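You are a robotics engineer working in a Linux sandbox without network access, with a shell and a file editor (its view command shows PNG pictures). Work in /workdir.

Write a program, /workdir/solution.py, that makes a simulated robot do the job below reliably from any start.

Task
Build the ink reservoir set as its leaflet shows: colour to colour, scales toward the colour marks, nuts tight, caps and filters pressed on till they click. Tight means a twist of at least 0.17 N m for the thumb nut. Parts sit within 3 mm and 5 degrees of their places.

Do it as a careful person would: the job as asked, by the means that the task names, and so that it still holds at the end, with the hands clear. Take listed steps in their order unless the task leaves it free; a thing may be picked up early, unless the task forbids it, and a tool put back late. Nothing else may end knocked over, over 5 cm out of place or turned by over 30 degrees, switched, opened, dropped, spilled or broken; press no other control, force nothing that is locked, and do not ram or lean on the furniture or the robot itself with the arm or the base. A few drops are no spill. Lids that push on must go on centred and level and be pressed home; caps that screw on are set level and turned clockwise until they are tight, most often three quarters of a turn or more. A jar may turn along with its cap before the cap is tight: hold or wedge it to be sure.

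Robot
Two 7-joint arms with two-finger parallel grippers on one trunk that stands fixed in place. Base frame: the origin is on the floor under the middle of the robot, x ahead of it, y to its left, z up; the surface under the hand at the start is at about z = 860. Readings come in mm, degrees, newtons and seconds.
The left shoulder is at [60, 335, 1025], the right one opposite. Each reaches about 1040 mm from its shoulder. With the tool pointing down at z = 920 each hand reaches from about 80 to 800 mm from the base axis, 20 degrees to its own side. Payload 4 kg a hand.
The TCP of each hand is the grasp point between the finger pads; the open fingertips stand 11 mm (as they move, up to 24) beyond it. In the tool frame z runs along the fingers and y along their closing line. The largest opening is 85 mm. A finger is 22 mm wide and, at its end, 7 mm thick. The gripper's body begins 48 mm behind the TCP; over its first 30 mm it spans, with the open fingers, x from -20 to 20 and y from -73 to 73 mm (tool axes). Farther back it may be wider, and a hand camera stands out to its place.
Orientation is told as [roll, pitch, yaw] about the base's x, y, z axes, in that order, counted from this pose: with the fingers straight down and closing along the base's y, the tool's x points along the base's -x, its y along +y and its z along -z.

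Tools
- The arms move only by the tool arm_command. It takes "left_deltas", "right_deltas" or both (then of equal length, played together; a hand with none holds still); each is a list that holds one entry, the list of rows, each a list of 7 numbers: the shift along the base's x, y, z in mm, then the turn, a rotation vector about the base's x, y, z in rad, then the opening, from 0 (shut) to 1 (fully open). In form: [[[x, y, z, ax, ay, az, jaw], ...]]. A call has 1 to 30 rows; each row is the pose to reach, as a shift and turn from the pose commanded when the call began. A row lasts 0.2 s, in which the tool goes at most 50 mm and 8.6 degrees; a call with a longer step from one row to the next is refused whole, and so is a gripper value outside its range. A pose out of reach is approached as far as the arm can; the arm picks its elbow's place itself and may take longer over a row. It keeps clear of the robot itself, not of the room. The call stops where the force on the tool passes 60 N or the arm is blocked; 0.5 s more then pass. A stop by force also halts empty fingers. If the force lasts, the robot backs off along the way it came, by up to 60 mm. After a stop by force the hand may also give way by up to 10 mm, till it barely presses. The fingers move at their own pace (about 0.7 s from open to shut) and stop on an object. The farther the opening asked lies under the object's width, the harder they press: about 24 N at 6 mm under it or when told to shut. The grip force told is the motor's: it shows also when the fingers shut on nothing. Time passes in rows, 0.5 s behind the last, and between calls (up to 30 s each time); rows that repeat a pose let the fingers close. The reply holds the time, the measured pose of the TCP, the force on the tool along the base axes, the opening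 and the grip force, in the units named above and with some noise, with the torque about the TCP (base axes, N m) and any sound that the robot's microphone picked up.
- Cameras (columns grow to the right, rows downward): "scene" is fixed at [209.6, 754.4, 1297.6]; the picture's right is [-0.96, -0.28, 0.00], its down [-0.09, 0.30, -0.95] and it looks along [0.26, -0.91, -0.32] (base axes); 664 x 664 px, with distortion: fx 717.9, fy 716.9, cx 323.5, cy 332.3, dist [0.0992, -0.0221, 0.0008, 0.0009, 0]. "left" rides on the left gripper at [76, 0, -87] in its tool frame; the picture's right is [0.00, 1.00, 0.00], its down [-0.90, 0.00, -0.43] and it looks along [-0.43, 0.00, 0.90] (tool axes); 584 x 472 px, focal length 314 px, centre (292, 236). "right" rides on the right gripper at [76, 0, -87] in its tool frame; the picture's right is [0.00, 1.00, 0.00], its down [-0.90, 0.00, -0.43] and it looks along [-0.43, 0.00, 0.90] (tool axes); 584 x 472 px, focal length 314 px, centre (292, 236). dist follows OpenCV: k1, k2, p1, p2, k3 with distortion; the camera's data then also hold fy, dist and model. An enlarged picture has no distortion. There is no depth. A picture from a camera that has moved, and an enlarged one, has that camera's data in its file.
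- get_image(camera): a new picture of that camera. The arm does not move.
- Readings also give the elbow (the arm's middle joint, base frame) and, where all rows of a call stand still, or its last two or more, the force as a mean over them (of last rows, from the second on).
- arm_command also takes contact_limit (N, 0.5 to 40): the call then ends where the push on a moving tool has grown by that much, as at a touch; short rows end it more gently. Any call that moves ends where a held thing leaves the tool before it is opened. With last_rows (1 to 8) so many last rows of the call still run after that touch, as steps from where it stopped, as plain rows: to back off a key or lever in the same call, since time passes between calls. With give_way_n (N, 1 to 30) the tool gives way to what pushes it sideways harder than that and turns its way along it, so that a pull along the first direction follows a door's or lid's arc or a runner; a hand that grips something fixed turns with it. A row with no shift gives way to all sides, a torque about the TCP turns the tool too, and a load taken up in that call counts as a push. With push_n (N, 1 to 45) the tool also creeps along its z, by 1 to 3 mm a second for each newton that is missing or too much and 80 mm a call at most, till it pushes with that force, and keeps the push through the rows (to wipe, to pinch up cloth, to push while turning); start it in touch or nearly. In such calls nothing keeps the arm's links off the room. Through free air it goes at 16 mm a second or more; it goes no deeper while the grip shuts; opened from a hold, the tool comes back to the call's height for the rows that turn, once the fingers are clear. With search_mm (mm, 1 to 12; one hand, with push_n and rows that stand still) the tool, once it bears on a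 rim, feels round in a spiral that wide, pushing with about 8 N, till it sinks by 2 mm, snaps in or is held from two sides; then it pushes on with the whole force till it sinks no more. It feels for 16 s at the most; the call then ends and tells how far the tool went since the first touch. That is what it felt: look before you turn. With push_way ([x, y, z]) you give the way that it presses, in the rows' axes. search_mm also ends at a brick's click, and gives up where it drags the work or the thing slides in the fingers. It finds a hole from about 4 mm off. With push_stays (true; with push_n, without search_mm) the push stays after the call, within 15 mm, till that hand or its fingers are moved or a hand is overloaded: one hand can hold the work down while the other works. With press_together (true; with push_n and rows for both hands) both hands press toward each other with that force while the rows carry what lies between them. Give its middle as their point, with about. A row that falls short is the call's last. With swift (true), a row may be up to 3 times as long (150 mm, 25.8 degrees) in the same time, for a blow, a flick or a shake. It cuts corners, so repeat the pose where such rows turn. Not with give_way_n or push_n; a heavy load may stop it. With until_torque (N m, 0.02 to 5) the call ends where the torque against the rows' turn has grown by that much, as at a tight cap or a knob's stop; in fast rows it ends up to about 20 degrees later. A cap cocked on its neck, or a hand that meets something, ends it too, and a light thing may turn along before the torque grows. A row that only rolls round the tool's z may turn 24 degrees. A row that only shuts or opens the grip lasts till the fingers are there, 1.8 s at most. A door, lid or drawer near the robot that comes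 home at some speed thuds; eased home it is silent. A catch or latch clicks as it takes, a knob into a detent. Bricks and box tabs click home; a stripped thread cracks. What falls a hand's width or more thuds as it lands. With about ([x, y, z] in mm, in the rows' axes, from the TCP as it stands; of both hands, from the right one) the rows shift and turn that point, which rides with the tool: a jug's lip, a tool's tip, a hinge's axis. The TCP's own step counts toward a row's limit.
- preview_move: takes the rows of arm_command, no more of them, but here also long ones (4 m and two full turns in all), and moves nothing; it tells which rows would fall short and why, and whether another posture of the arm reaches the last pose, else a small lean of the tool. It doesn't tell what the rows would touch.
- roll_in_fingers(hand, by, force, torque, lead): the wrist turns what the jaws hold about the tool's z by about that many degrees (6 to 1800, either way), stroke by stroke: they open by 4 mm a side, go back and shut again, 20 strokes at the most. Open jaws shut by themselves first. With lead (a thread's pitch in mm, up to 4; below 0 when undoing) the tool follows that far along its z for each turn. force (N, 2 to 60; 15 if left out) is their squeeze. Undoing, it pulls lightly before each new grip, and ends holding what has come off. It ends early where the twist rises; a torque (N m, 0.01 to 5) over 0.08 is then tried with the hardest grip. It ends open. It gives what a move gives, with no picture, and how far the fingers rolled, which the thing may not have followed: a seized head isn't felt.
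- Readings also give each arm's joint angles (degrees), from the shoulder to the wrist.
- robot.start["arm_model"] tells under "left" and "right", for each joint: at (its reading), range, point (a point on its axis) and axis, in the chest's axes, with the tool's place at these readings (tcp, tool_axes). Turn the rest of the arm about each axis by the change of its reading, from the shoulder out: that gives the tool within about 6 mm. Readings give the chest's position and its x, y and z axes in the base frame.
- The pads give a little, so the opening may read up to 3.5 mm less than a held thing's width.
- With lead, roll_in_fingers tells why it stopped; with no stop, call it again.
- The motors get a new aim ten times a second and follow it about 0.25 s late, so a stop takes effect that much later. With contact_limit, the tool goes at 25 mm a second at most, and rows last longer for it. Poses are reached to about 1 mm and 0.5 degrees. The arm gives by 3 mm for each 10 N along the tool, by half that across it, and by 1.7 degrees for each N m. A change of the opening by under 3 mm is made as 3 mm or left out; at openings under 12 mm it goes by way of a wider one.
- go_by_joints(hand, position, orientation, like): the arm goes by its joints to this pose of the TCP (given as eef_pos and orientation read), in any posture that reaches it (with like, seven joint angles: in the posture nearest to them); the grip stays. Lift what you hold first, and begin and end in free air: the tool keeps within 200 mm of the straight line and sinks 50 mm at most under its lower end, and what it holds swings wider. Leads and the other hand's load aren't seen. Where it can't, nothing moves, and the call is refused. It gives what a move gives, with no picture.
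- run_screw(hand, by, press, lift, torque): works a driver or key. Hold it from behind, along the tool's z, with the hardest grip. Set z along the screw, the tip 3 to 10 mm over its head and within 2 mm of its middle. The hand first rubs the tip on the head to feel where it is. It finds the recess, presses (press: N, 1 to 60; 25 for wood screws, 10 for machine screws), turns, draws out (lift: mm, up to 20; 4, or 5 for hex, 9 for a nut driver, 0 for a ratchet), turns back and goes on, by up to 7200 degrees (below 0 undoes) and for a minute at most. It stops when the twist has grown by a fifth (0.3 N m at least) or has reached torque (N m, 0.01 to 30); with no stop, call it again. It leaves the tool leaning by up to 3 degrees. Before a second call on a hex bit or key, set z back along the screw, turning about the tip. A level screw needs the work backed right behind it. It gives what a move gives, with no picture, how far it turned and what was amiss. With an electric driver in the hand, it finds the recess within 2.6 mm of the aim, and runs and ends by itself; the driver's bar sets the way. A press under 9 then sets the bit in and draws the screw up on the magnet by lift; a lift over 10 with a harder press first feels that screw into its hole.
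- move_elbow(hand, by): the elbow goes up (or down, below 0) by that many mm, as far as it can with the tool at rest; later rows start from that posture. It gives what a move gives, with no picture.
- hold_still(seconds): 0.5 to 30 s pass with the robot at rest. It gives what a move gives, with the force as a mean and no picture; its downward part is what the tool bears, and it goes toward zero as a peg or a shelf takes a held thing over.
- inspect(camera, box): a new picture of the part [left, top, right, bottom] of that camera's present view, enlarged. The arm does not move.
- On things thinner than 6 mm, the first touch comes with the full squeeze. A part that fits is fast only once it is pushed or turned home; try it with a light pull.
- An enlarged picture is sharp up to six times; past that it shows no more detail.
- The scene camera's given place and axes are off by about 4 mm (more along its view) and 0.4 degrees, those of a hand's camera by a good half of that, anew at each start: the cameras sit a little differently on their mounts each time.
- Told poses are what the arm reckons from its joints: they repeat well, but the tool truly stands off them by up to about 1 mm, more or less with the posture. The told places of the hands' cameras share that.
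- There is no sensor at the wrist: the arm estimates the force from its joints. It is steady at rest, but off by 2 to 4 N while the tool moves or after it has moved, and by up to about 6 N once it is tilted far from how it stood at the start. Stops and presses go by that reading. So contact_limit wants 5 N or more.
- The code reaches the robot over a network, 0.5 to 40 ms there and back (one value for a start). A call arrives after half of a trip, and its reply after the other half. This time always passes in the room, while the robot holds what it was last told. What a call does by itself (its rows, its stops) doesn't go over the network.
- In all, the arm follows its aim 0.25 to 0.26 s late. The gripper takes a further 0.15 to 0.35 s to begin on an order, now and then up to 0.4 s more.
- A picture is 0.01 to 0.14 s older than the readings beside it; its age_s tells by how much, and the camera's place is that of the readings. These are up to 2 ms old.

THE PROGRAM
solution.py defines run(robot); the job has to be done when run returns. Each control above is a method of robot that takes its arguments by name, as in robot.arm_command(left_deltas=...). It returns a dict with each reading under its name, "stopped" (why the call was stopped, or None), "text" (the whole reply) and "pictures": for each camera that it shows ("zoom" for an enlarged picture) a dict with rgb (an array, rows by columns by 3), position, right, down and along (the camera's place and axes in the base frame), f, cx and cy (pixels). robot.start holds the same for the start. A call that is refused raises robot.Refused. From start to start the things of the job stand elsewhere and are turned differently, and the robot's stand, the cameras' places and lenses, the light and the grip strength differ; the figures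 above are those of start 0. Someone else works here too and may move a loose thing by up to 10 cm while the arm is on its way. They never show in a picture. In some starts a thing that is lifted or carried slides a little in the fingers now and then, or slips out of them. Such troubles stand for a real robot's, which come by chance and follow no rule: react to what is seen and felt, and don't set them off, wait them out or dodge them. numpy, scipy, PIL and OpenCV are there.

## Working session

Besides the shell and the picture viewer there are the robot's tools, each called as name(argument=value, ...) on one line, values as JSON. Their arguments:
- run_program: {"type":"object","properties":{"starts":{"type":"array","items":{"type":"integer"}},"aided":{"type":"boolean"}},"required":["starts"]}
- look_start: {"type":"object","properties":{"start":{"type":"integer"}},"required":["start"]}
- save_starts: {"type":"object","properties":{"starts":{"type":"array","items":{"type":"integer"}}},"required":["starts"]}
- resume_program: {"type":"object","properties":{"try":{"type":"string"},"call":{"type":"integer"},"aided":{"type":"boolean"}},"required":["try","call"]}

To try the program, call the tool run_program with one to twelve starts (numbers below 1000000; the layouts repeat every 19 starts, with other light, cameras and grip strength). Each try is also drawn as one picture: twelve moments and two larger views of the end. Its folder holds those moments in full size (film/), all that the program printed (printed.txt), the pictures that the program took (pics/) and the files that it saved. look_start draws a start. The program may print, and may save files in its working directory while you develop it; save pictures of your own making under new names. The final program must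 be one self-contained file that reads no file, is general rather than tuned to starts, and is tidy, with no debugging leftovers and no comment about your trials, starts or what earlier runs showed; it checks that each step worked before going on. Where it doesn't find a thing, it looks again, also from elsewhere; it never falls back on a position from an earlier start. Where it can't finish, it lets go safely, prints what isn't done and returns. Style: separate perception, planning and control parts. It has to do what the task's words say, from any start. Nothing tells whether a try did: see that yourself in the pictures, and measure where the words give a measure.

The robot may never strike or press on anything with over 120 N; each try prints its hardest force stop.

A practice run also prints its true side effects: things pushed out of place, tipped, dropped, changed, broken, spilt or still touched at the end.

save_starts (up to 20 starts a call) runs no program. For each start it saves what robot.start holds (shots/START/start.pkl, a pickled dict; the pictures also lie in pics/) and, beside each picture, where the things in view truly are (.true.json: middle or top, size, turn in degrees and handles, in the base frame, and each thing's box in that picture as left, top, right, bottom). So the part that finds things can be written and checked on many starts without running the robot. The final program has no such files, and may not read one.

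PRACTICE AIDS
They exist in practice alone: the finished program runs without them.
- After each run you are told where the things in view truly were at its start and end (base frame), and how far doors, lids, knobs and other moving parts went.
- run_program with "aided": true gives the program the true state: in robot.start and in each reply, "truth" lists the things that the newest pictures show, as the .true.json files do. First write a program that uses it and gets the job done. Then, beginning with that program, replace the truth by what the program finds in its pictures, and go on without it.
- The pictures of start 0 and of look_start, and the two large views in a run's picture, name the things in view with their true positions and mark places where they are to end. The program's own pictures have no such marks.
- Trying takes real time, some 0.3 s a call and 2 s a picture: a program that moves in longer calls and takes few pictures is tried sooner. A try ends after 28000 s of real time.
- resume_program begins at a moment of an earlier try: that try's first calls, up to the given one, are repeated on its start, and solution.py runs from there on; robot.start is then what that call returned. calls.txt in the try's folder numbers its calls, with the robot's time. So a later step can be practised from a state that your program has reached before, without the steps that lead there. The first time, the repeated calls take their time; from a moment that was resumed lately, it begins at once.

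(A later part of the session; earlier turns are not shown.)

```bash
cd /workdir; ls; ls src dev runs; wc -l src/*.py; cat src/00_head.py src/10_geometry.py src/20_kit.py src/25_world.py
```

```text
dev
pics
runs
shots
solution.py
src
start0
dev:
ba.py
base.py
colstat.py
dims.py
e1.py
e2.py
e3.py
e4.py
e5.py
e6.py
e7.py
e8.py
e9.py
hook.py
hook_seal.py
hook_survey.py
lg.sh
lib.py
logsheet.py
m1.py
m2.py
m3.py
m4.py
mk.sh
ortho.py
sheet.py
show.py
t_carrier.py
t_held.py
t_loc.py
v.py

runs:
002_start0
003_start0
004_start0
005_start0
006_start0
007_start0
008_start0
009_start0
010_start0
011_start0
012_start0
013_start0
014_start0
015_start0
016_start0
017_start0
018_start0
019_start0
020_start0
021_start0

src:
00_head.py
10_geometry.py
20_kit.py
25_world.py
30_vision.py
35_finding.py
40_planning.py
50_control.py
60_bench.py
70_job.py
   14 src/00_head.py
  220 src/10_geometry.py
  173 src/20_kit.py
   76 src/25_world.py
  163 src/30_vision.py
  307 src/35_finding.py
  366 src/40_planning.py
  147 src/50_control.py
  200 src/60_bench.py
  367 src/70_job.py
 2033 total
"""Builds the ink reservoir set: seals, reservoirs, strap bar, nuts, caps, filters."""

from collections import Counter, namedtuple
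from dataclasses import dataclass
from functools import lru_cache
from itertools import islice, product

import cv2
import numpy as np
from numpy.lib.stride_tricks import sliding_window_view
from scipy.ndimage import binary_fill_holes
from scipy.optimize import least_squares, linear_sum_assignment
from scipy.spatial.transform import Rotation

# ======================================================================================
# Geometry (millimetres and degrees; a pose is a 4 x 4 matrix)
# ======================================================================================

UP = np.array([0.0, 0.0, 1.0])


def frame(place=(0, 0, 0), yaw=0.0, roll=0.0, pitch=0.0):
    pose = np.eye(4)
    if yaw or roll or pitch:
        pose[:3, :3] = Rotation.from_euler("ZXY", [yaw, roll, pitch], degrees=True).as_matrix()
    pose[:3, 3] = place
    return pose


def nudge(step):
    """The pose of a shift (first three numbers) and a rotation vector in degrees."""
    pose = np.eye(4)
    pose[:3, :3] = Rotation.from_rotvec(step[3:], degrees=True).as_matrix()
    pose[:3, 3] = step[:3]
    return pose


def inverse(pose):
    return np.linalg.inv(pose)


def moved(pose, points):
    return np.asarray(points, float) @ pose[:3, :3].T + pose[:3, 3]


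def shifted(pose, shift):
    return frame(shift) @ pose


def unit(vectors):
    return vectors / np.maximum(np.linalg.norm(vectors, axis=-1, keepdims=True), 1e-9)


def angle_between(a, b):
    return np.degrees(np.arccos(np.clip(np.dot(unit(a), unit(b)), -1, 1)))


def wrapped(degrees):
    return (degrees + 180) % 360 - 180


def heading(vector):
    return np.degrees(np.arctan2(vector[1], vector[0]))


def lean(pose):
    return angle_between(pose[:3, 2], UP)


def steps(length, spacing, ends=False):
    """Evenly spread values between -1 and 1, about `spacing` apart on a line of that length."""
    count = max(int(round(length / spacing)), 1)
    return np.linspace(-1, 1, count + 1) if ends else (np.arange(count) + 0.5) * 2 / count - 1


def ramp(value, low, high):
    return np.clip((value - low) / (high - low), 0, 1)


Solid = namedtuple("Solid", "pose half round paint")


def box(x, y, z, paint=None):
    span = np.array([x, y, z], float)
    return Solid(frame(span.mean(1)), np.ptp(span, axis=1) / 2, False, paint)


def cylinder(diameter, z, paint=None, at=(0, 0)):
    half = np.array([diameter / 2, diameter / 2, (z[1] - z[0]) / 2])
    return Solid(frame([*at, (z[0] + z[1]) / 2]), half, True, paint)


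def disc(diameter, z, paint=None, at=(0, 0)):
    """A hole or a patch on a face."""
    return cylinder(diameter, (z - 0.05, z + 0.05), paint, at)


class Shape:
    """A union of boxes and cylinders."""

    def __init__(self, poses, half, is_round, paints):
        self.poses, self.half, self.round, self.paints = poses, half, is_round, paints

    @classmethod
    def of(cls, solids):
        return cls(np.array([s.pose for s in solids]).reshape(-1, 4, 4),
                   np.array([s.half for s in solids]).reshape(-1, 3),
                   np.array([s.round for s in solids], bool), np.array([s.paint for s in solids], object))

    def __iter__(self):
        return map(Solid, self.poses, self.half, self.round, self.paints)

    def __add__(self, other):
        return Shape(np.concatenate([self.poses, other.poses]), np.concatenate([self.half, other.half]),
                     np.concatenate([self.round, other.round]), np.concatenate([self.paints, other.paints]))

    def __getitem__(self, keep):
        return Shape(self.poses[keep], self.half[keep], self.round[keep], self.paints[keep])

    def at(self, pose):
        return Shape(pose @ self.poses, self.half, self.round, self.paints)

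    def near(self, points, reach):
        """The solids that come within `reach` of any of the points."""
        return self[self._distances(np.reshape(points, (-1, 3))).min(1) < reach]

    def _local(self, points):
        return (points[None] - self.poses[:, None, :3, 3]) @ self.poses[:, :3, :3]

    def _distances(self, points):
        local = self._local(points)
        x, y, z = np.moveaxis(np.abs(local) - self.half[:, None], -1, 0)
        is_round = self.round[:, None]
        radial = np.hypot(local[..., 0], local[..., 1]) - self.half[:, :1]
        x, y = np.where(is_round, radial, x), np.where(is_round, -1e3, y)
        outside = np.sqrt(np.maximum(x, 0) ** 2 + np.maximum(y, 0) ** 2 + np.maximum(z, 0) ** 2)
        return outside + np.minimum(np.maximum(np.maximum(x, y), z), 0)

    def distance(self, points):
        """Signed distance of each point from the shape."""
        return self._distances(points).min(0, initial=1e3)

    def hides(self, points, eye, grow=0.0):
        """For each point, whether the shape stands between it and the eye."""
        half = np.maximum(self.half + grow, 0.01)[:, None]
        start = self._local(points) / half
        way = self._local(eye[None]) / half - start
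        way = np.where(np.abs(way) < 1e-9, 1e-9, way)
        enter = (-np.sign(way) - start) / way
        leave = (np.sign(way) - start) / way
        a = way[..., 0] ** 2 + way[..., 1] ** 2
        b = (start[..., 0] * way[..., 0] + start[..., 1] * way[..., 1]) / a
        square = b ** 2 - (start[..., 0] ** 2 + start[..., 1] ** 2 - 1) / a
        root = np.sign(square) * np.sqrt(np.abs(square))
        is_round = self.round[:, None]
        first = np.where(is_round, -b - root, np.maximum(enter[..., 0], enter[..., 1]))
        last = np.where(is_round, -b + root, np.minimum(leave[..., 0], leave[..., 1]))
        first, last = np.maximum(first, enter[..., 2]), np.minimum(last, leave[..., 2])
        return ((first < last) & (last > 0) & (first < 1)).any(0)

    def outline(self, eye, spacing):
        """Points on the edges and silhouettes that face the eye, and their directions."""
        points, tangents = [], []
        for solid, seen_from in zip(self, self._local(eye[None])[:, 0]):
            edges = _cylinder_edges if solid.round else _box_edges
            for where, way in edges(solid.half, seen_from / solid.half, spacing):
                points.append(moved(solid.pose, where * solid.half))
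                tangents.append((np.broadcast_to(way, where.shape) * solid.half) @ solid.pose[:3, :3].T)
        return np.concatenate(points), unit(np.concatenate(tangents))

    def skin(self, spacing, ends=False):
        """Points all over the faces, their outward normals and their paints."""
        points, normals, paints = [], [], []
        for solid in self:
            for where, out in (_cylinder_faces if solid.round else _box_faces)(solid.half, spacing, ends):
                points.append(moved(solid.pose, where * solid.half))
                normals.append(np.broadcast_to(out, where.shape) @ solid.pose[:3, :3].T)
                paints += [solid.paint] * len(where)
        return np.concatenate(points), np.concatenate(normals), np.array(paints, object)

    def corners(self):
        """For each solid, points whose hull is the solid."""
        cube = np.array(list(product((-1, 1), repeat=3)))
        drum = np.concatenate([_circle(16, -1), _circle(16, 1)])
        return [moved(s.pose, (drum if s.round else cube) * s.half) for s in self]


NOTHING = Shape.of([])


def _circle(count, z):
    angles = np.arange(count) * 2 * np.pi / count
    return np.stack([np.cos(angles), np.sin(angles), np.full(count, float(z))], 1)


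def _box_edges(half, eye, spacing):
    for along in range(3):
        a, b = (along + 1) % 3, (along + 2) % 3
        for side_a, side_b in product((-1, 1), repeat=2):
            if side_a * eye[a] > 1 or side_b * eye[b] > 1:
                run = steps(2 * half[along], spacing)
                where = np.empty((len(run), 3))
                where[:, along], where[:, a], where[:, b] = run, side_a, side_b
                yield where, np.eye(3)[along]


def _cylinder_edges(half, eye, spacing):
    thin = half[2] < 0.1
    for end in (np.sign(eye[2]),) if thin else (-1, 1):
        rim = _circle(max(int(2 * np.pi * half[0] / spacing), 12), end)
        rim = rim[(end * eye[2] > 1) | (rim[:, :2] @ eye[:2] > 1)]
        yield rim, np.cross(UP, rim)
    if not thin and np.hypot(*eye[:2]) > 1:
        for side in (-1, 1):
            angle = np.arctan2(eye[1], eye[0]) + side * np.arccos(1 / np.hypot(*eye[:2]))
            run = steps(2 * half[2], spacing / max(np.hypot(*unit(eye * half)[:2]), 0.05))
            yield np.outer(run, UP) + [np.cos(angle), np.sin(angle), 0], UP


def _box_faces(half, spacing, ends):
    for axis, side in product(range(3), (-1, 1)):
        runs = [[side] if i == axis else steps(2 * half[i], spacing, ends) for i in range(3)]
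        yield np.stack(np.meshgrid(*runs), -1).reshape(-1, 3), side * np.eye(3)[axis]


def _cylinder_faces(half, spacing, ends):
    for end in (-1, 1):
        for radius in (steps(half[0], spacing) + 1) / 2:
            count = max(int(2 * np.pi * radius * half[0] / spacing), 3)
            yield _circle(count, end) * [radius, radius, 1], end * UP
    if half[2] > 0.1:
        for z in steps(2 * half[2], spacing, ends):
            ring = _circle(max(int(2 * np.pi * half[0] / spacing), 6), z)
            yield ring, ring * [1, 1, 0]
# ======================================================================================
# The set's parts and the robot's hand
# ======================================================================================

INKS = ("black", "blue", "pink", "yellow")

# The carrier's frame lies on the floor of its bays, in their middle, with the colour marks
# toward -x. A part's frame lies in the middle of its foot, with z up.
BAYS = (75.0, 25.0, -25.0, -75.0)
POSTS = ((4.0, 116.0), (4.0, -116.0))
SHOULDER, BAR_TOP, STUD_TIP, THREAD = 72.0, 80.0, 92.0, 6.0
NECK, VENT = (-16.5, 0.0), (20.0, 0.0)
CAP_SEAT, FILTER_SEAT = 72.0, 81.0
TRAY_FLOOR, TABLE_TOP = -5.0, -11.0
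TRAY_X, TRAY_Y = (-183.0, 67.0), (-310.0, 310.0)
BAR_RESTS_X, BAR_RESTS_TOP = -143.0, 3.0
TABLE_HEIGHT = 860.0


@lru_cache(None)
def carrier_shape():
    solids = [box((-40, 40), (-129.6, 129.6), (TRAY_FLOOR, 0), "black")]
    for y in BAYS:
        solids.append(cylinder(8, (0, 8), None, (0, y)))
        for side in (-1, 1):
            solids.append(box(side * np.array([29.1, 31.3]), (y - 23.3, y + 23.3), (0, 15.7), "black"))
            solids.append(box((-29.1, 29.1), y + side * np.array([21.1, 23.3]), (0, 15.7), "black"))
    for post in POSTS:
        solids += [cylinder(13.8, (0, SHOULDER), None, post), cylinder(6, (SHOULDER, STUD_TIP - 0.6), None, post)]
    return Shape.of(solids)


@lru_cache(None)
def fixture_shape():
    """The tray's rim, the bar's rests and the carrier's stops, in the carrier's frame."""
    rim = (TABLE_TOP, TABLE_TOP + 10)
    solids = []
    for side, x, y in zip((-1, 1), TRAY_X, TRAY_Y):
        solids += [box((x, x - 4 * side), TRAY_Y, rim), box(TRAY_X, (y, y - 4 * side), rim),
                   box(BAR_RESTS_X + np.array([-15, 15]), side * np.array([66, 74]), (TRAY_FLOOR, BAR_RESTS_TOP)),
                   box((-45, 45), side * np.array([130.5, 135]), (TRAY_FLOOR, 2))]
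        solids += [box((x, x * 1.11), side * np.array([116, 131]), (TRAY_FLOOR, 2)) for x in (-40.5, 40.5)]
    return Shape.of(solids)


@lru_cache(None)
def ground_shape():
    return Shape.of([box((-400, 400), (-900, 900), (TABLE_TOP - 100, TABLE_TOP)),
                     box(TRAY_X, TRAY_Y, (TABLE_TOP - 50, TRAY_FLOOR))])


@lru_cache(None)
def keep_out_shape():
    """Room left to the leaflets behind the tray and to whatever lies beside it."""
    beside = [box((-260, 200), side * np.array([350, 700]), (TABLE_TOP, TABLE_TOP + 50)) for side in (-1, 1)]
    return Shape.of(beside + [box((143, 400), (-900, 900), (45, 100)), box((160, 400), (-900, 900), (45, 380))])


def build_seal(paint):
    return [cylinder(18, (0, 9.9), paint), disc(8.9, 9.9), disc(8.9, 0)]


def build_reservoir(paint):
    return [box((-27.6, 27.6), (-19.6, 19.6), (0.4, 71.4), paint), box((-27.9, -27.6), (-15.7, 15.7), (19.5, 68)),
            cylinder(16.3, (71.4, 79.6), paint, NECK), disc(13.2, 79.6, "black", NECK),
            cylinder(10, (71.4, 81), paint, VENT), cylinder(6.2, (81, 87.5), "white", VENT)]


def build_bar(paint):
    holes = [disc(7.8, z, None, (0, y)) for _, y in POSTS for z in (0, 8)]
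    return [box((-7.9, 7.9), (-125.5, 125.5), (0, 8), paint)] + holes


def build_nut(paint):
    return [cylinder(24.3, (0, 14.1), paint), disc(6.4, 14.1), disc(6.4, 0)]


def build_cap(paint):
    return [cylinder(20.9, (0, 13.8), paint), disc(16.5, 0)]


def build_filter(paint):
    return [cylinder(17.8, (11.2, 19.9), paint), cylinder(12.4, (0, 11.2), paint),
            disc(13.2, 19.9, "white"), disc(6, 0)]


@dataclass(frozen=True)
class Kind:
    """A kind of part: its build, how the fingers take it and how it goes home."""
    name: str
    build: object
    size: tuple
    band: tuple             # the stretch of its axis that the pads may hold
    covers: tuple           # how much of that stretch they may cover, best first
    entry: float            # how far above its seat it first meets its counterpart
    push: float             # newtons that take it home
    round: bool = True
    reversible: bool = False
    clicks: bool = False
    squeeze: float = 0.0    # the opening asked of the fingers that hold it
    crisp: float = 1.0      # the share of its edges that show well


SEAL = Kind("port seal", build_seal, (18, 18, 10), (0, 10), (7.8, 6.8, 5.8, 4.8), 16, 12, reversible=True, squeeze=15.0)
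RESERVOIR = Kind("reservoir", build_reservoir, (56, 40, 72), (0, 72), (36, 28, 20), 16, 10, False, crisp=0.78)
BAR = Kind("strap bar", build_bar, (16, 252, 8), (0, 8), (6.5, 5, 3.5), 20, 10, False, reversible=True)
NUT = Kind("thumb nut", build_nut, (24, 24, 14), (0, 14), (11, 9, 7.5, 6), 6, 6, reversible=True)
CAP = Kind("filler cap", build_cap, (21, 21, 14), (0, 14), (10.5, 9, 7.5, 6), 8, 17, clicks=True)
FILTER = Kind("vent filter", build_filter, (18, 18, 20), (11, 20), (12, 9, 7, 5.5), 7, 17, clicks=True)


@lru_cache(None)
def part_shape(kind, paint):
    return Shape.of(kind.build(paint))


@dataclass(eq=False)
class Part:
    kind: Kind
    paint: str
    pose: object = None     # None while it is held or not found
    grip: object = None     # how it is held
    slot: object = None     # where it has been fitted
    fast: bool = False      # pressed or screwed home
    looks: tuple = ()       # the latest pictures of it where it lies now

    @property
    def shape(self):
        return part_shape(self.kind, self.paint)

    @property
    def middle(self):
        return moved(self.pose, UP * self.kind.size[2] / 2)

    @property
    def fitted(self):
        return self.slot is not None

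    def forget(self):
        self.pose, self.grip, self.slot, self.fast, self.looks = None, None, None, False, ()

    def __str__(self):
        return f"{self.paint} {self.kind.name}" if self.paint in INKS else self.kind.name


FIRM_PUSH = 30.0
FULL_OPENING = 85.0
CAMERA_MOUNT = np.array([[0, -0.9026, -0.4305, 76], [1, 0, 0, 0], [0, -0.4305, 0.9026, -87], [0, 0, 0, 1]])
CAMERA_FOCAL, CAMERA_SIZE = 314.0, np.array([584, 472])


def fingertip(opening):
    """How far the fingertips stand beyond the tool's centre point."""
    return float(np.interp(opening, [21, 30, 42, 56, 70, 85], [24.3, 23.7, 22.3, 20.2, 16.4, 11]))


@lru_cache(None)
def finger_shape(opening):
    """The fingers in the tool's frame, for a whole number of millimetres of opening."""
    tip, solids = fingertip(opening), []
    for side in (-1, 1):
        for half_width, outward, z in ((11, (0, 7), (tip - 38, tip)), (7.5, (7, 13.5), (tip - 38, tip - 5)),
                                       (14, (3, 22), (tip - 50, tip - 34)), (20, (0, 33), (-64, tip - 44))):
            solids.append(box((-half_width, half_width), side * (opening / 2 + np.array(outward)), z))
    return Shape.of(solids)


@lru_cache(None)
def wrist_shape():
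    return Shape.of([box((-20, 20), (-73, 73), (-100, -52)), cylinder(78, (-150, -84)), cylinder(94, (-360, -140)),
                     box((66, 102), (-14, 14), (-118, -82)), box((30, 80), (-8, 8), (-135, -100)),
                     box((-54, -30), (-20, 20), (-123, -82)), box((30, 84), (-48, 48), (-172, -133))])

# ======================================================================================
# What is known of the bench
# ======================================================================================

Scenery = namedtuple("Scenery", "things ground blanket low_blanket")


class World:
    def __init__(self, carrier):
        self.tray = self.carrier = carrier
        self.bays = {}
        self.parts = ([Part(SEAL, "orange") for _ in BAYS] + [Part(BAR, "white")] + [Part(NUT, "brass") for _ in POSTS]
                      + [Part(kind, ink) for kind in (RESERVOIR, CAP, FILTER) for ink in INKS])

    def of_kind(self, kind):
        return [part for part in self.parts if part.kind is kind]

    def reservoir(self, ink):
        return next(part for part in self.of_kind(RESERVOIR) if part.paint == ink)

    def missing(self):
        return [part for part in self.parts if part.pose is None and not part.grip]

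    def loose(self):
        return [part for part in self.parts if part.pose is not None and not part.fitted]

    def move_carrier(self, pose):
        for part in self.parts:
            if part.fitted:
                part.pose = pose @ inverse(self.carrier) @ part.pose
        self.carrier = pose

    def things(self, without=()):
        shapes = [part.shape.at(part.pose) for part in self.parts if part.pose is not None and part not in without]
        shape = sum(shapes, fixture_shape().at(self.tray) + (NOTHING if "carrier" in without else
                                                             carrier_shape().at(self.carrier)))
        return shape[shape.half[:, 2] > 0.1]

    def scenery(self, without=()):
        """What the hands must keep clear of; the blankets cover things that may stand unseen."""
        high, low = (Shape.of([box((-300, 200), (-420, 420), (TABLE_TOP, top))]).at(self.tray) for top in (95, 6))
        return Scenery(self.things(without) + keep_out_shape().at(self.tray), ground_shape().at(self.tray), high, low)

    def levels(self):
        """The heights at which a loose part can lie."""
        tops = [TRAY_FLOOR, TABLE_TOP, 0.0, BAR_RESTS_TOP]
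        if any(part.fitted for part in self.of_kind(RESERVOIR)):
            tops += [SHOULDER, BAR_TOP]
        return self.carrier[2, 3] + np.array(tops)

    def bears(self, part, pose):
        """Whether the part could rest so: borne all round its middle, and not sunk in anything."""
        shape = part.shape.at(pose)
        points, normals, _ = shape[shape.half[:, 2] > 0.1].skin(4)
        gaps = (self.things(without=[part]) + ground_shape().at(self.tray)).distance(points)
        borne = points[(normals[:, 2] < -0.5) & (gaps < 2)] - shape.poses[0, :3, 3]
        return gaps.min() > -3 and len(borne) > 0 and (borne @ _circle(8, 0).T).max(0).min() > -1

    def seat(self, kind, slot):
        """Where such a part belongs: in the bay, on the post or on the reservoir that `slot` names."""
        if kind in (CAP, FILTER):
            place = (*NECK, CAP_SEAT) if kind is CAP else (*VENT, FILTER_SEAT)
            return self.reservoir(slot).pose @ frame(place)
        if kind is BAR:
            return self.carrier @ frame((POSTS[0][0], 0, SHOULDER))
        if kind is NUT:
            return self.carrier @ frame((*POSTS[slot], BAR_TOP + THREAD))
        return self.carrier @ frame((0, self.bays[slot], 0))

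    def spare_spots(self):
        """Places on the table in front of the tray where a part can be put down, roomiest first."""
        spots = [self.tray @ frame((x, y, TABLE_TOP)) for x in (-250, -300) for y in (0, 90, -90, 180, -180)]
        room = self.things().distance(np.array([spot[:3, 3] for spot in spots]))
        order = np.argsort([-min(r, 65) + abs(spot[1, 3]) / 40 for r, spot in zip(room, spots)])
        return [spots[i] for i in order[:2]]
```

```bash
cd /workdir; cat src/30_vision.py
```

```text
# ======================================================================================
# Perception: pictures, and shapes fitted to them
# ======================================================================================

class View:
    """A picture with its camera (x to the right, y down, z along the view) and what may hide things in it."""

    def __init__(self, image, camera, focal, centre, hand=NOTHING, others=NOTHING):
        self.image, self.camera, self.focal, self.centre = image, camera, focal, np.asarray(centre, float)
        self.hand, self.others = hand, others
        self.eye = camera[:3, 3]
        self.size = np.array(image.shape[1::-1])

    def among(self, others):
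        return View(self.image, self.camera, self.focal, self.centre, self.hand, others)

    def local(self, points):
        return (np.asarray(points, float) - self.eye) @ self.camera[:3, :3]

    def project(self, points):
        local = self.local(points)
        return local[..., :2] / np.maximum(local[..., 2:], 1.0) * self.focal + self.centre

    def scale(self, points):
        """Pixels to the millimetre at these points."""
        return self.focal / np.maximum(self.local(points)[..., 2], 1.0)

    def contains(self, points, border=2):
        pixels = self.project(points)
        return ((pixels >= border) & (pixels < self.size - 1 - border)).all(-1)

    def on_level(self, pixel, z):
        """The point at height z that shows at this pixel."""
        ray = self.camera[:3, :3] @ [*((np.asarray(pixel) - self.centre) / self.focal), 1]
        return self.eye + ray * (z - self.eye[2]) / min(ray[2], -0.05)

    def sample(self, pixels):
        flat = np.asarray(pixels, np.float32).reshape(len(pixels), -1, 2)
        values = cv2.remap(self.image, flat, None, cv2.INTER_LINEAR, borderMode=cv2.BORDER_REPLICATE)
        return values.reshape(*np.shape(pixels)[:-1], 3)

    def reduced(self, point, grain):
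        """The same view with pixels no finer than `grain` millimetres at the point."""
        factor = min(1 / (grain * self.scale(point)), 1.0)
        image = cv2.resize(self.image, None, fx=factor, fy=factor, interpolation=cv2.INTER_AREA)
        centre = (self.centre + 0.5) * factor - 0.5
        return View(image, self.camera, self.focal * factor, centre, self.hand, self.others)

    def shows(self, points, shape=NOTHING):
        """Which of these points on the shape are hidden neither by itself nor by anything else."""
        start = points + 0.7 * unit(self.eye - points)
        seen = self.contains(points) & ~self.hand.hides(start, self.eye, 1.0)
        seen[seen] &= ~(shape + self.others).hides(start[seen], self.eye, -0.15)
        return seen

    def outline(self, shape, spacing):
        """The shape's visible edge points, their pixels and the edges' normals in the picture."""
        points, tangents = shape.outline(self.eye, spacing)
        seen = self.shows(points, shape)
        points, tangents = points[seen], tangents[seen]
        pixels = self.project(points)
        return points, pixels, unit((self.project(points + tangents) - pixels)[:, ::-1] * [1, -1])

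    def silhouette(self, shape, margin=0.0):
        mask = np.zeros(self.image.shape[:2], np.uint8)
        for corners in shape.corners():
            if self.local(corners)[:, 2].min() > 5:
                hull = cv2.convexHull(np.round(self.project(corners)).astype(np.int32))
                cv2.fillConvexPoly(mask, hull, 1)
                cv2.polylines(mask, [hull], True, 1, max(int(2 * margin * self.scale(corners.mean(0))), 1))
        return mask > 0


Matches = namedtuple("Matches", "view points targets normals weights misses")


def match_edges(view, shape, reach, spacing):
    """Pairs the shape's outline with the strongest picture edges within `reach` millimetres."""
    points, pixels, normals = view.outline(shape, spacing)
    if len(points) == 0:
        return Matches(view, points, pixels, normals, np.zeros(0), np.zeros(0))
    scale = view.scale(points)
    reach = max(reach * np.median(scale), 2.0)
    offsets = np.arange(-np.ceil(reach) - 2, np.ceil(reach) + 2.5)
    line = pixels[:, None] + offsets[:, None] * normals[:, None]
    along = normals[:, None, ::-1] * [1, -1]
    profile = sum(view.sample(line + side * along) for side in (-1.2, 0, 1.2)) / 3
    slope = np.linalg.norm(profile[:, 2:] - profile[:, :-2], axis=-1)
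    before, here, after = slope[:, :-2], slope[:, 1:-1], slope[:, 2:]
    contrast = here / (profile[:, 2:-2].mean(-1) + 40)
    strength = contrast ** 2 / (contrast ** 2 + 0.08 ** 2) * ((here >= before) & (here > after))
    best = np.argmax(strength * contrast ** 0.25 * np.exp(-(offsets[2:-2] / reach) ** 2), 1)
    at = np.arange(len(best)), best
    offset = offsets[2:-2][best] + np.clip(
        (after[at] - before[at]) / np.maximum(4 * here[at] - 2 * before[at] - 2 * after[at], 1e-6), -0.5, 0.5)
    return Matches(view, points, pixels + offset[:, None] * normals, normals, strength[at], offset / scale)


Fit = namedtuple("Fit", "pose support matches")


def edge_spacing(shape):
    return max(shape.half.max() / 25, 1.0)


def fit_shape(views, shape, pose, freedom, axes=None, reaches=(2, 1.4, 1, 0.7, 0.5, 0.5)):
    """Moves the shape until its outline lies on the pictures' edges.

    `freedom` is how far it may be off: three shifts and three turns along `axes`
    (the base's if left out). The support is the share of the outline that found an edge.
    """
    axes = np.eye(3) if axes is None else axes
    freedom = np.asarray(freedom, float)
    spacing = edge_spacing(shape)
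    total = np.zeros(6)
    for reach in reaches:
        placed = shape.at(pose)
        pivot = placed.poses[0, :3, 3]
        found = [match_edges(view, placed, reach, spacing) for view in views]
        slopes, misses, weights = [], [], []
        for match in found:
            view = match.view
            rays = (match.targets - view.centre) / view.focal
            across = np.c_[match.normals, -(match.normals * rays).sum(1)] @ view.camera[:3, :3].T
            slopes.append(np.c_[across @ axes, np.radians(np.cross(match.points - pivot, across) @ axes)])
            misses.append(match.misses)
            weights.append(match.weights)
        slopes, misses, weights = np.concatenate(slopes) * freedom, np.concatenate(misses), np.concatenate(weights)
        if len(misses) < 8:
            return Fit(pose, 0.0, found)
        step = np.zeros(6)
        for _ in range(4):
            trust = weights / (1 + ((misses - slopes @ step) / (0.4 * reach)) ** 2) / 0.4 ** 2
            step = np.linalg.solve(slopes.T * trust @ slopes + np.eye(6), slopes.T * trust @ misses - total)
        total += step
        step = (step * freedom).reshape(2, 3) @ axes.T
        pose = frame(pivot) @ nudge(step.ravel()) @ frame(-pivot) @ pose
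    tolerance = 0.35 + 0.5 / np.mean([view.scale(pivot) for view in views])
    return Fit(pose, float(np.mean(weights * np.exp(-(misses / tolerance) ** 2))), found)


def calibrate_mount(fits):
    """The camera's error on its mount, and the carrier's pose, from fits of the carrier in several views."""
    start = frame(np.median([fit.pose[:3, 3] for fit in fits], 0), heading(fits[0].pose[:3, 0]))
    on_table = abs(start[2, 3] + TABLE_TOP - TABLE_HEIGHT) < 8
    if on_table:
        start[2, 3] = TABLE_HEIGHT - TABLE_TOP
    spread = np.array([2.5, 2.5, 2.5, 0.3, 0.3, 0.3, 10, 10, 0.3 if on_table else 10, 0.01, 0.01, 3])

    def misses(guess):
        mount, pose = nudge(guess[:6] * spread[:6]), start @ nudge(guess[6:] * spread[6:])
        parts = [guess]
        for fit in fits:
            for view, points, targets, normals, weights, _ in fit.matches:
                local = moved(inverse(view.camera @ mount) @ pose @ inverse(fit.pose), points)
                seen = view.local(points)
                error = (local[:, :2] - seen[:, :2] / seen[:, 2:] * local[:, 2:]) * normals
                parts.append(error.sum(1) * np.sqrt(weights / max(weights.sum(), 20)) / 0.15)
        return np.concatenate(parts)

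    best = least_squares(misses, np.zeros(12)).x * spread
    return nudge(best[:6]), start @ nudge(best[6:])
```

```bash
cd /workdir; cat src/35_finding.py
```

```text
# ======================================================================================
# Perception: finding the carrier and the parts
# ======================================================================================

SURE, LIKELY = 0.55, 0.36
PAINT_GROUPS = (("orange",), ("yellow", "brass"), ("blue",), ("pink",), ("white",), ("black",))


def paint_maps(image):
    """For each paint, how well each pixel's colour suits it (0 to 1)."""
    hue, saturation, value = cv2.split(cv2.cvtColor(image / 255, cv2.COLOR_RGB2HSV))
    usual = np.median(value[::4, ::4])

    def tinted(centre, width, least):
        return (ramp(np.abs(wrapped(hue - centre)), width + 8, width) * ramp(saturation, least - 0.16, least)
                * ramp(value, 0.06, 0.14))

    grey = ramp(saturation, 0.26, 0.14)
    return {"orange": tinted(12, 9, 0.54), "pink": tinted(335, 15, 0.36), "blue": tinted(205, 16, 0.36),
            "yellow": tinted(53, 11, 0.52), "brass": tinted(42, 8, 0.6),
            "black": np.maximum(grey * ramp(value, 0.65, 0.45), ramp(value, 0.22, 0.12)),
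            "white": grey * ramp(value / min(usual, 0.7), 0.8, 1.1)}


Sighting = namedtuple("Sighting", "score rank pose")
UNSEEN = Sighting(0.0, 0.0, None)


def best_of(*sightings):
    return max(sightings, key=lambda sighting: sighting.rank, default=UNSEEN)


class Look:
    """A view with a coarse copy of it, over which a shape's outline and paints can be slid."""

    DIRECTIONS = 8

    def __init__(self, view, point, grain):
        self.view, self.coarse, self.grain = view, view.reduced(point, grain), grain
        image = self.coarse.image
        light = 4 * image.mean(-1, keepdims=True) + 160
        dx, dy = cv2.Sobel(image, -1, 1, 0) / light, cv2.Sobel(image, -1, 0, 1) / light
        angles = np.arange(self.DIRECTIONS) * np.pi / self.DIRECTIONS
        slopes = np.array([np.linalg.norm(dx * np.cos(a) + dy * np.sin(a), axis=-1) for a in angles])
        slopes = np.maximum(slopes - 0.7 * np.roll(slopes, self.DIRECTIONS // 2, 0), 0)
        self.paints = paint_maps(image)
        self.layers = np.array([*(slopes ** 2 / (slopes ** 2 + 0.12 ** 2)), *self.paints.values()], np.float32)
        self.padded, self.covered = {}, None

    def _slide(self, layers, pixels, span):
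        if span not in self.padded:
            padded = np.pad(self.layers, ((0, 0), (span, span), (span, span)))
            self.padded[span] = sliding_window_view(padded, (2 * span + 1,) * 2, (1, 2))
        columns, rows = np.round(pixels).astype(int).T
        return self.padded[span][layers, rows, columns].mean(0)

    def agreement(self, shape, span=0):
        """How well the picture's colours suit the shape's paints, for each shift; None if it is hidden."""
        view = self.coarse
        points, normals, paints = shape.skin(max(shape.half.max() / 9, 2.0))
        facing = (normals * unit(view.eye - points)).sum(1) > 0.25
        points, paints = (points + 0.03 * normals)[facing], paints[facing]
        seen = ~shape.hides(points, view.eye) & view.shows(points)
        total, weight = 0.0, 0.0
        for index, paint in enumerate(self.paints):
            chosen = seen & (paints == paint)
            if chosen.any():
                share = np.sqrt(chosen.sum())
                total += share * self._slide(self.DIRECTIONS + index, view.project(points[chosen]), span)
                weight += share
        return total / weight if seen.sum() > 0.15 * len(seen) and weight else None

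    def scan(self, shape, pose, reach):
        """The best score within `reach` millimetres of the pose, and the pose moved there."""
        view, placed = self.coarse, shape.at(pose)
        anchor = placed.poses[0, :3, 3]
        span = int(reach / self.grain)
        points, pixels, normals = view.outline(placed, max(shape.half.max() / 14, 1.5))
        paint = self.agreement(placed, span)
        if len(points) < 15 or paint is None:
            return UNSEEN._replace(pose=pose)
        directions = np.round(np.arctan2(normals[:, 1], normals[:, 0]) / np.pi * self.DIRECTIONS).astype(int)
        scores = self._slide(directions % self.DIRECTIONS, pixels, span) * (0.3 + 0.7 * paint)
        row, column = np.unravel_index(np.argmax(scores), scores.shape)
        found = view.on_level(view.project(anchor) + [column - span, row - span], anchor[2])
        return Sighting(scores[row, column], scores[row, column], shifted(pose, found - anchor))

    def overflow(self, shape):
        """How much of the shape's main paint shows just outside it, where nothing known could account for it."""
        view = self.coarse
        if self.covered is None:
            self.covered = view.silhouette(view.hand + view.others, 1.5)
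        ring = view.silhouette(shape, 4.5) & ~view.silhouette(shape, 1.8)
        inside, light = view.silhouette(shape) & ~self.covered, view.image.max(-1) + 8
        alike = ramp(light / np.median(light[inside]), 1.7, 1.3) if inside.any() else 1
        return (self.paints[shape.paints[0]] * alike)[ring & ~self.covered].sum() / max(ring.sum(), 1)

    def fit(self, shape, pose, freedom, crisp=1.0, **options):
        """Fits the shape and scores it by edges and colours; the rank also counts how much outline it explains."""
        fit = fit_shape([self.view], shape, pose, freedom, **options)
        placed, count = shape.at(fit.pose), len(fit.matches[0].points)
        paint = self.agreement(placed)
        if paint is None or count < 25:
            return UNSEEN._replace(pose=pose)
        in_sight = count / len(shape.at(fit.pose).outline(self.view.eye, edge_spacing(shape))[0])
        score = (fit.support / crisp * (0.35 + 0.65 * min(paint.item() / 0.8, 1))
                 * ramp(in_sight, 0.05, 0.35) * max(1 - 2 * self.overflow(placed), 0))
        return Sighting(score, score * count ** 0.4, fit.pose)


def blob_peaks(mask, least):
    """The middles of the mask's blobs with their inner radii (pixels), largest first."""
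    mask = binary_fill_holes(cv2.morphologyEx(mask.astype(np.uint8), cv2.MORPH_CLOSE, np.ones((3, 3), np.uint8)))
    depth = cv2.distanceTransform(mask.astype(np.uint8), cv2.DIST_L2, 5)
    while True:
        _, radius, _, pixel = cv2.minMaxLoc(depth)
        if radius < least:
            return
        yield np.array(pixel, float), radius
        cv2.circle(depth, pixel, int(1.5 * radius + 9), 0, -1)


def find_carrier(view):
    """The carrier's pose in a picture of the bench, as a sighting."""
    floor = TABLE_HEIGHT - TABLE_TOP
    look = Look(view, view.on_level(view.centre, floor), 1.3)
    dark = (look.paints["black"] > 0.4) & ~look.coarse.silhouette(view.hand, 3)
    seeds = [look.coarse.on_level(pixel, floor) for pixel, _ in blob_peaks(dark, 9)]
    seeds = [seed for seed in seeds if 350 < seed[0] < 800 and abs(seed[1]) < 350][:10]
    shape, best = carrier_shape(), UNSEEN
    scans = [look.scan(shape, frame(seed, yaw), 70) for seed in seeds for yaw in (0, -5, 5, -10, 10)]
    for rough in sorted(scans, key=lambda scan: -scan.rank)[:3]:
        closer = best_of(*(look.scan(shape, rough.pose @ frame((0, y, 0), yaw), 12)
                           for y in (0, -50, 50) for yaw in (0, -2, 2)))
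        best = best_of(best, look.fit(shape, closer.pose, (3, 3, 3, 0, 0, 2), reaches=(3, 2, 2, 1.5)))
    return best


def refit_carrier(view, pose):
    """The carrier's fit in a view whose camera may be a few millimetres off."""
    look = Look(view, pose[:3, 3], 0.7)
    rough = best_of(*(look.scan(carrier_shape(), shifted(pose, UP * z), 9) for z in (0, -4, 4)))
    return fit_shape([view], carrier_shape(), rough.pose, (3, 3, 3, 0.4, 0.4, 1))


def grey_gains(fits):
    """The colour gains that make the carrier's plastic grey."""
    points, normals, paints = carrier_shape().skin(6)
    points = points[(normals[:, 2] > 0.9) & (paints == "black")]
    colours = []
    for fit in fits:
        view, placed = fit.matches[0].view, moved(fit.pose, points)
        colours.append(view.sample(view.project(placed[view.shows(placed, carrier_shape().at(fit.pose))])))
    colours = np.concatenate(colours)
    tint = np.median(colours / colours.mean(1, keepdims=True), 0)
    return (tint[1] / tint).astype(np.float32)


def read_marks(view, carrier):
    """How well each bay's colour mark suits each ink."""
    paints, votes = paint_maps(view.image), np.zeros((len(BAYS), len(INKS)))
    for bay, y in enumerate(BAYS):
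        points = moved(carrier, [(-31.6, y + run, z) for run in (-13, -11, -9, 9, 11, 13) for z in (6, 8, 10)])
        points = points[view.shows(points, carrier_shape().at(carrier))]
        if len(points) and -unit(view.eye - points[0]) @ carrier[:3, 0] > 0.25:
            columns, rows = np.round(view.project(points)).astype(int).T
            votes[bay] = [paints[ink][rows, columns].sum() / 18 for ink in INKS]
    return votes


def look_at(view, part, point, world):
    """A look for this part about the point, among the known things that may hide it."""
    others = world.things(without=[part]).near([point, (point + view.eye) / 2], 110 + max(part.kind.size) / 2)
    return Look(view.among(others), point, 0.6 if part.kind.round else 1.2)


def resting_turns(kind, usual):
    """The usual ways a part lies, or the other ones."""
    if kind is BAR:
        return [frame(yaw=yaw) for yaw in (range(-8, 12, 4) if usual else range(-88, 92, 4))]
    if not kind.round:
        falls = [frame()] if usual else [frame(pitch=90) @ frame(yaw=spin) for spin in (0, 90, 180, 270)]
        return [frame(yaw=yaw) @ fall for yaw in range(0, 360, 12) for fall in falls]
    if usual:
        return [frame()] if kind.reversible else [frame(), frame(pitch=180)]
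    return ([frame(yaw=yaw, pitch=20) for yaw in range(0, 360, 60)]
            + [frame(yaw=yaw, pitch=76 if kind is FILTER else 90) for yaw in range(0, 360, 20)])


def laid(part, turn, view, pixel, level):
    """The part turned so, resting on this level, with its middle showing at the pixel."""
    middle = moved(turn, UP * part.kind.size[2] / 2)
    foot = np.concatenate(part.shape.at(turn).corners())[:, 2].min()
    return shifted(turn, view.on_level(pixel, level + middle[2] - foot) - middle)


def lies_square(part, pose):
    """Whether the part lies on one of its flat faces."""
    return np.abs(pose[2, 2 if part.kind.round else slice(3)]).max() > 0.9998


def refine(looks, part, pose, square, world):
    """Fits the part to all the looks at once; the first one has the last word on its place."""
    spin = 6 * (not part.kind.round or not lies_square(part, pose))
    freedom = (3, 3, 0, 0, 0, spin) if square else (3, 3, 2.5, 8, 8, spin)
    pose = fit_shape([look.view for look in looks], part.shape, pose, freedom).pose
    each = [look.fit(part.shape, pose, (1, 1, 0, 0, 0, 0), part.kind.crisp, reaches=(1.2, 0.7, 0.5)) for look in looks]
    spread = max(np.linalg.norm(seen.pose[:3, 3] - each[0].pose[:3, 3]) for seen in each)
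    score, rank = np.mean([seen[:2] for seen in each], 0) * np.exp(-(spread / 3.5) ** 2)
    if not world.bears(part, pose):
        score, rank = 0.85 * score, 0.8 * rank
    return Sighting(score, rank * (1 if square else 0.9), each[0].pose)


def locate(looks, part, pixel, reach, world, usual):
    """The best sighting of the part about this pixel of the first look."""
    look, turns, scans = looks[0], resting_turns(part.kind, usual), []
    for level in world.levels():
        poses = [laid(part, turn, look.view, pixel, level) for turn in turns]
        if level < world.carrier[2, 3] - 1 or any(world.bears(part, shifted(poses[0], by)) for by in _circle(6, 0) * 7):
            scans += [look.scan(part.shape, pose, reach) for pose in poses]
    scans = sorted((scan for scan in scans if scan.score > 0.1), key=lambda scan: -scan.rank)[:12]
    flat = [lies_square(part, scan.pose) and world.bears(part, scan.pose) for scan in scans]
    chosen = [(scan, True) for scan, square in zip(scans, flat) if square][:3]
    chosen += [(scan, False) for scan, square in zip(scans, flat) if not square][:2 if usual else 4]
    return best_of(*(refine(looks, part, scan.pose, square, world) for scan, square in chosen))


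def settled(looks, part, sighting, world):
    """The sighting, or a leaning one if that suits the looks clearly better; reversible parts come upright."""
    if sighting.score > 0.2 and lies_square(part, sighting.pose):
        leaning = refine(looks, part, sighting.pose, False, world)
        if angle_between(leaning.pose[:3, 2], sighting.pose[:3, 2]) > 3:
            sighting = best_of(sighting, leaning)
    if sighting.score and part.kind.reversible and lean(sighting.pose) > 90:
        return sighting._replace(pose=sighting.pose @ frame(UP * part.kind.size[2], pitch=180))
    return sighting


def track(looks, part, world):
    """The part's sighting at or near the place where it is thought to be."""
    rough = looks[0].scan(part.shape, part.pose, 4)
    best = refine(looks, part, rough.pose, lies_square(part, part.pose), world)
    for usual, enough in ((True, 0.8), (False, 0.7 if part.kind.round else SURE)):
        if best.score < enough:
            best = best_of(best, locate(looks, part, looks[0].view.project(part.middle), 12, world, usual))
    return settled(looks, part, best, world)


def see_seated(look, part):
    """The sighting of a part that should stand upright close to its noted pose."""
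    rough = look.scan(part.shape, part.pose, 2)
    return look.fit(part.shape, rough.pose, (1, 1, 0.3, 0.1, 0.1, 0.5 * (not part.kind.round)), part.kind.crisp)


def is_exposed(view, part, world):
    """Whether most of the part's top shows in the view."""
    points = part.middle + _circle(8, 0) * min(part.kind.size[:2]) * 0.4 + UP * part.kind.size[2] / 2
    return view.among(world.things(without=[part])).shows(points).mean() > 0.7


def looks_absent(look, part, world):
    """Whether the part's colours are not where it should show in a whole picture."""
    if not look.view.contains(part.middle, 25) or not is_exposed(look.view, part, world):
        return False
    look.coarse = look.coarse.among(world.things(without=[part]))
    paint = look.agreement(part.shape.at(part.pose), 2)
    return paint is not None and paint.max() < 0.25


def unexplained(look, world, paints, large, margin):
    """Points over blobs of these paints, on the tray or within `margin` of it, that no known thing accounts for."""
    view, floor = look.coarse, world.carrier[2, 3]
    mask = np.max([look.paints[paint] for paint in paints], 0) > 0.45
    fingers = view.silhouette(view.hand, 2)
    mask &= ~(view.silhouette(world.things(), 1.5) | fingers)
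    room = cv2.distanceTransform(np.pad(~fingers, 1).astype(np.uint8), cv2.DIST_L2, 5)
    least, most = (11, 60) if large else (4.5, 15) if paints[0] in ("black", "white") else (1.6, 20)
    for pixel, radius in blob_peaks(mask, 1.9):
        point = view.on_level(pixel, floor + (35 if large else 4))
        x, y, _ = moved(inverse(world.tray), point)
        if (TRAY_X[0] - margin - 30 < x < TRAY_X[1] + min(margin + 20, 110) and abs(y) < TRAY_Y[1] + margin
                and least < radius / view.scale(point) < most and np.linalg.norm(point - view.eye) < 430
                and room[int(pixel[1]), int(pixel[0])] > (38 if large else 12) * view.scale(point)):
            yield point


def fit_held(view, part, tool, width):
    """The pose of the held part in the tool's frame, as a sighting."""
    shape, held, axes, crisp = part.shape, part.grip.held, tool[:3, :3], part.kind.crisp
    if part.kind is SEAL:
        shape = Shape(shape.poses, shape.half * [1, min(width / SEAL.size[1], 1), 1], shape.round, shape.paints)
    look = Look(view, moved(tool, held[:3, 3]), 0.5 if part.kind.round else 1.0)
    best = look.fit(shape, tool @ held, (2, 0.6, 1.5, 0.5, 3, 0), crisp, axes=axes)
    if best.score < 0.7:
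        middle = moved(held, UP * part.kind.band[1])
        slips = [tool @ frame(middle + UP * z, pitch=pitch) @ frame(-middle) @ held
                 for z in (0, -4, 4, 8) for pitch in (0, -10, 10, -20, 20, -32, 32)]
        for scan in sorted((look.scan(shape, slip, 9) for slip in slips), key=lambda scan: -scan.rank)[:4]:
            found = look.fit(shape, scan.pose, (2, 0.6, 3, 8 if part.kind is SEAL else 0.5, 8, 0), crisp, axes=axes)
            best = best_of(best, found._replace(rank=0.8 * found.rank))
    pose = inverse(tool) @ best.pose
    deeper = pose[2, 3] - held[2, 3]
    if abs(deeper) < 1.5:       # too little to be told from the blur, so slide it back along the line of sight
        sight = pose[:3, 3] - CAMERA_MOUNT[:3, 3]
        pose = shifted(pose, -sight * deeper / sight[2])
    return best._replace(pose=pose)
```

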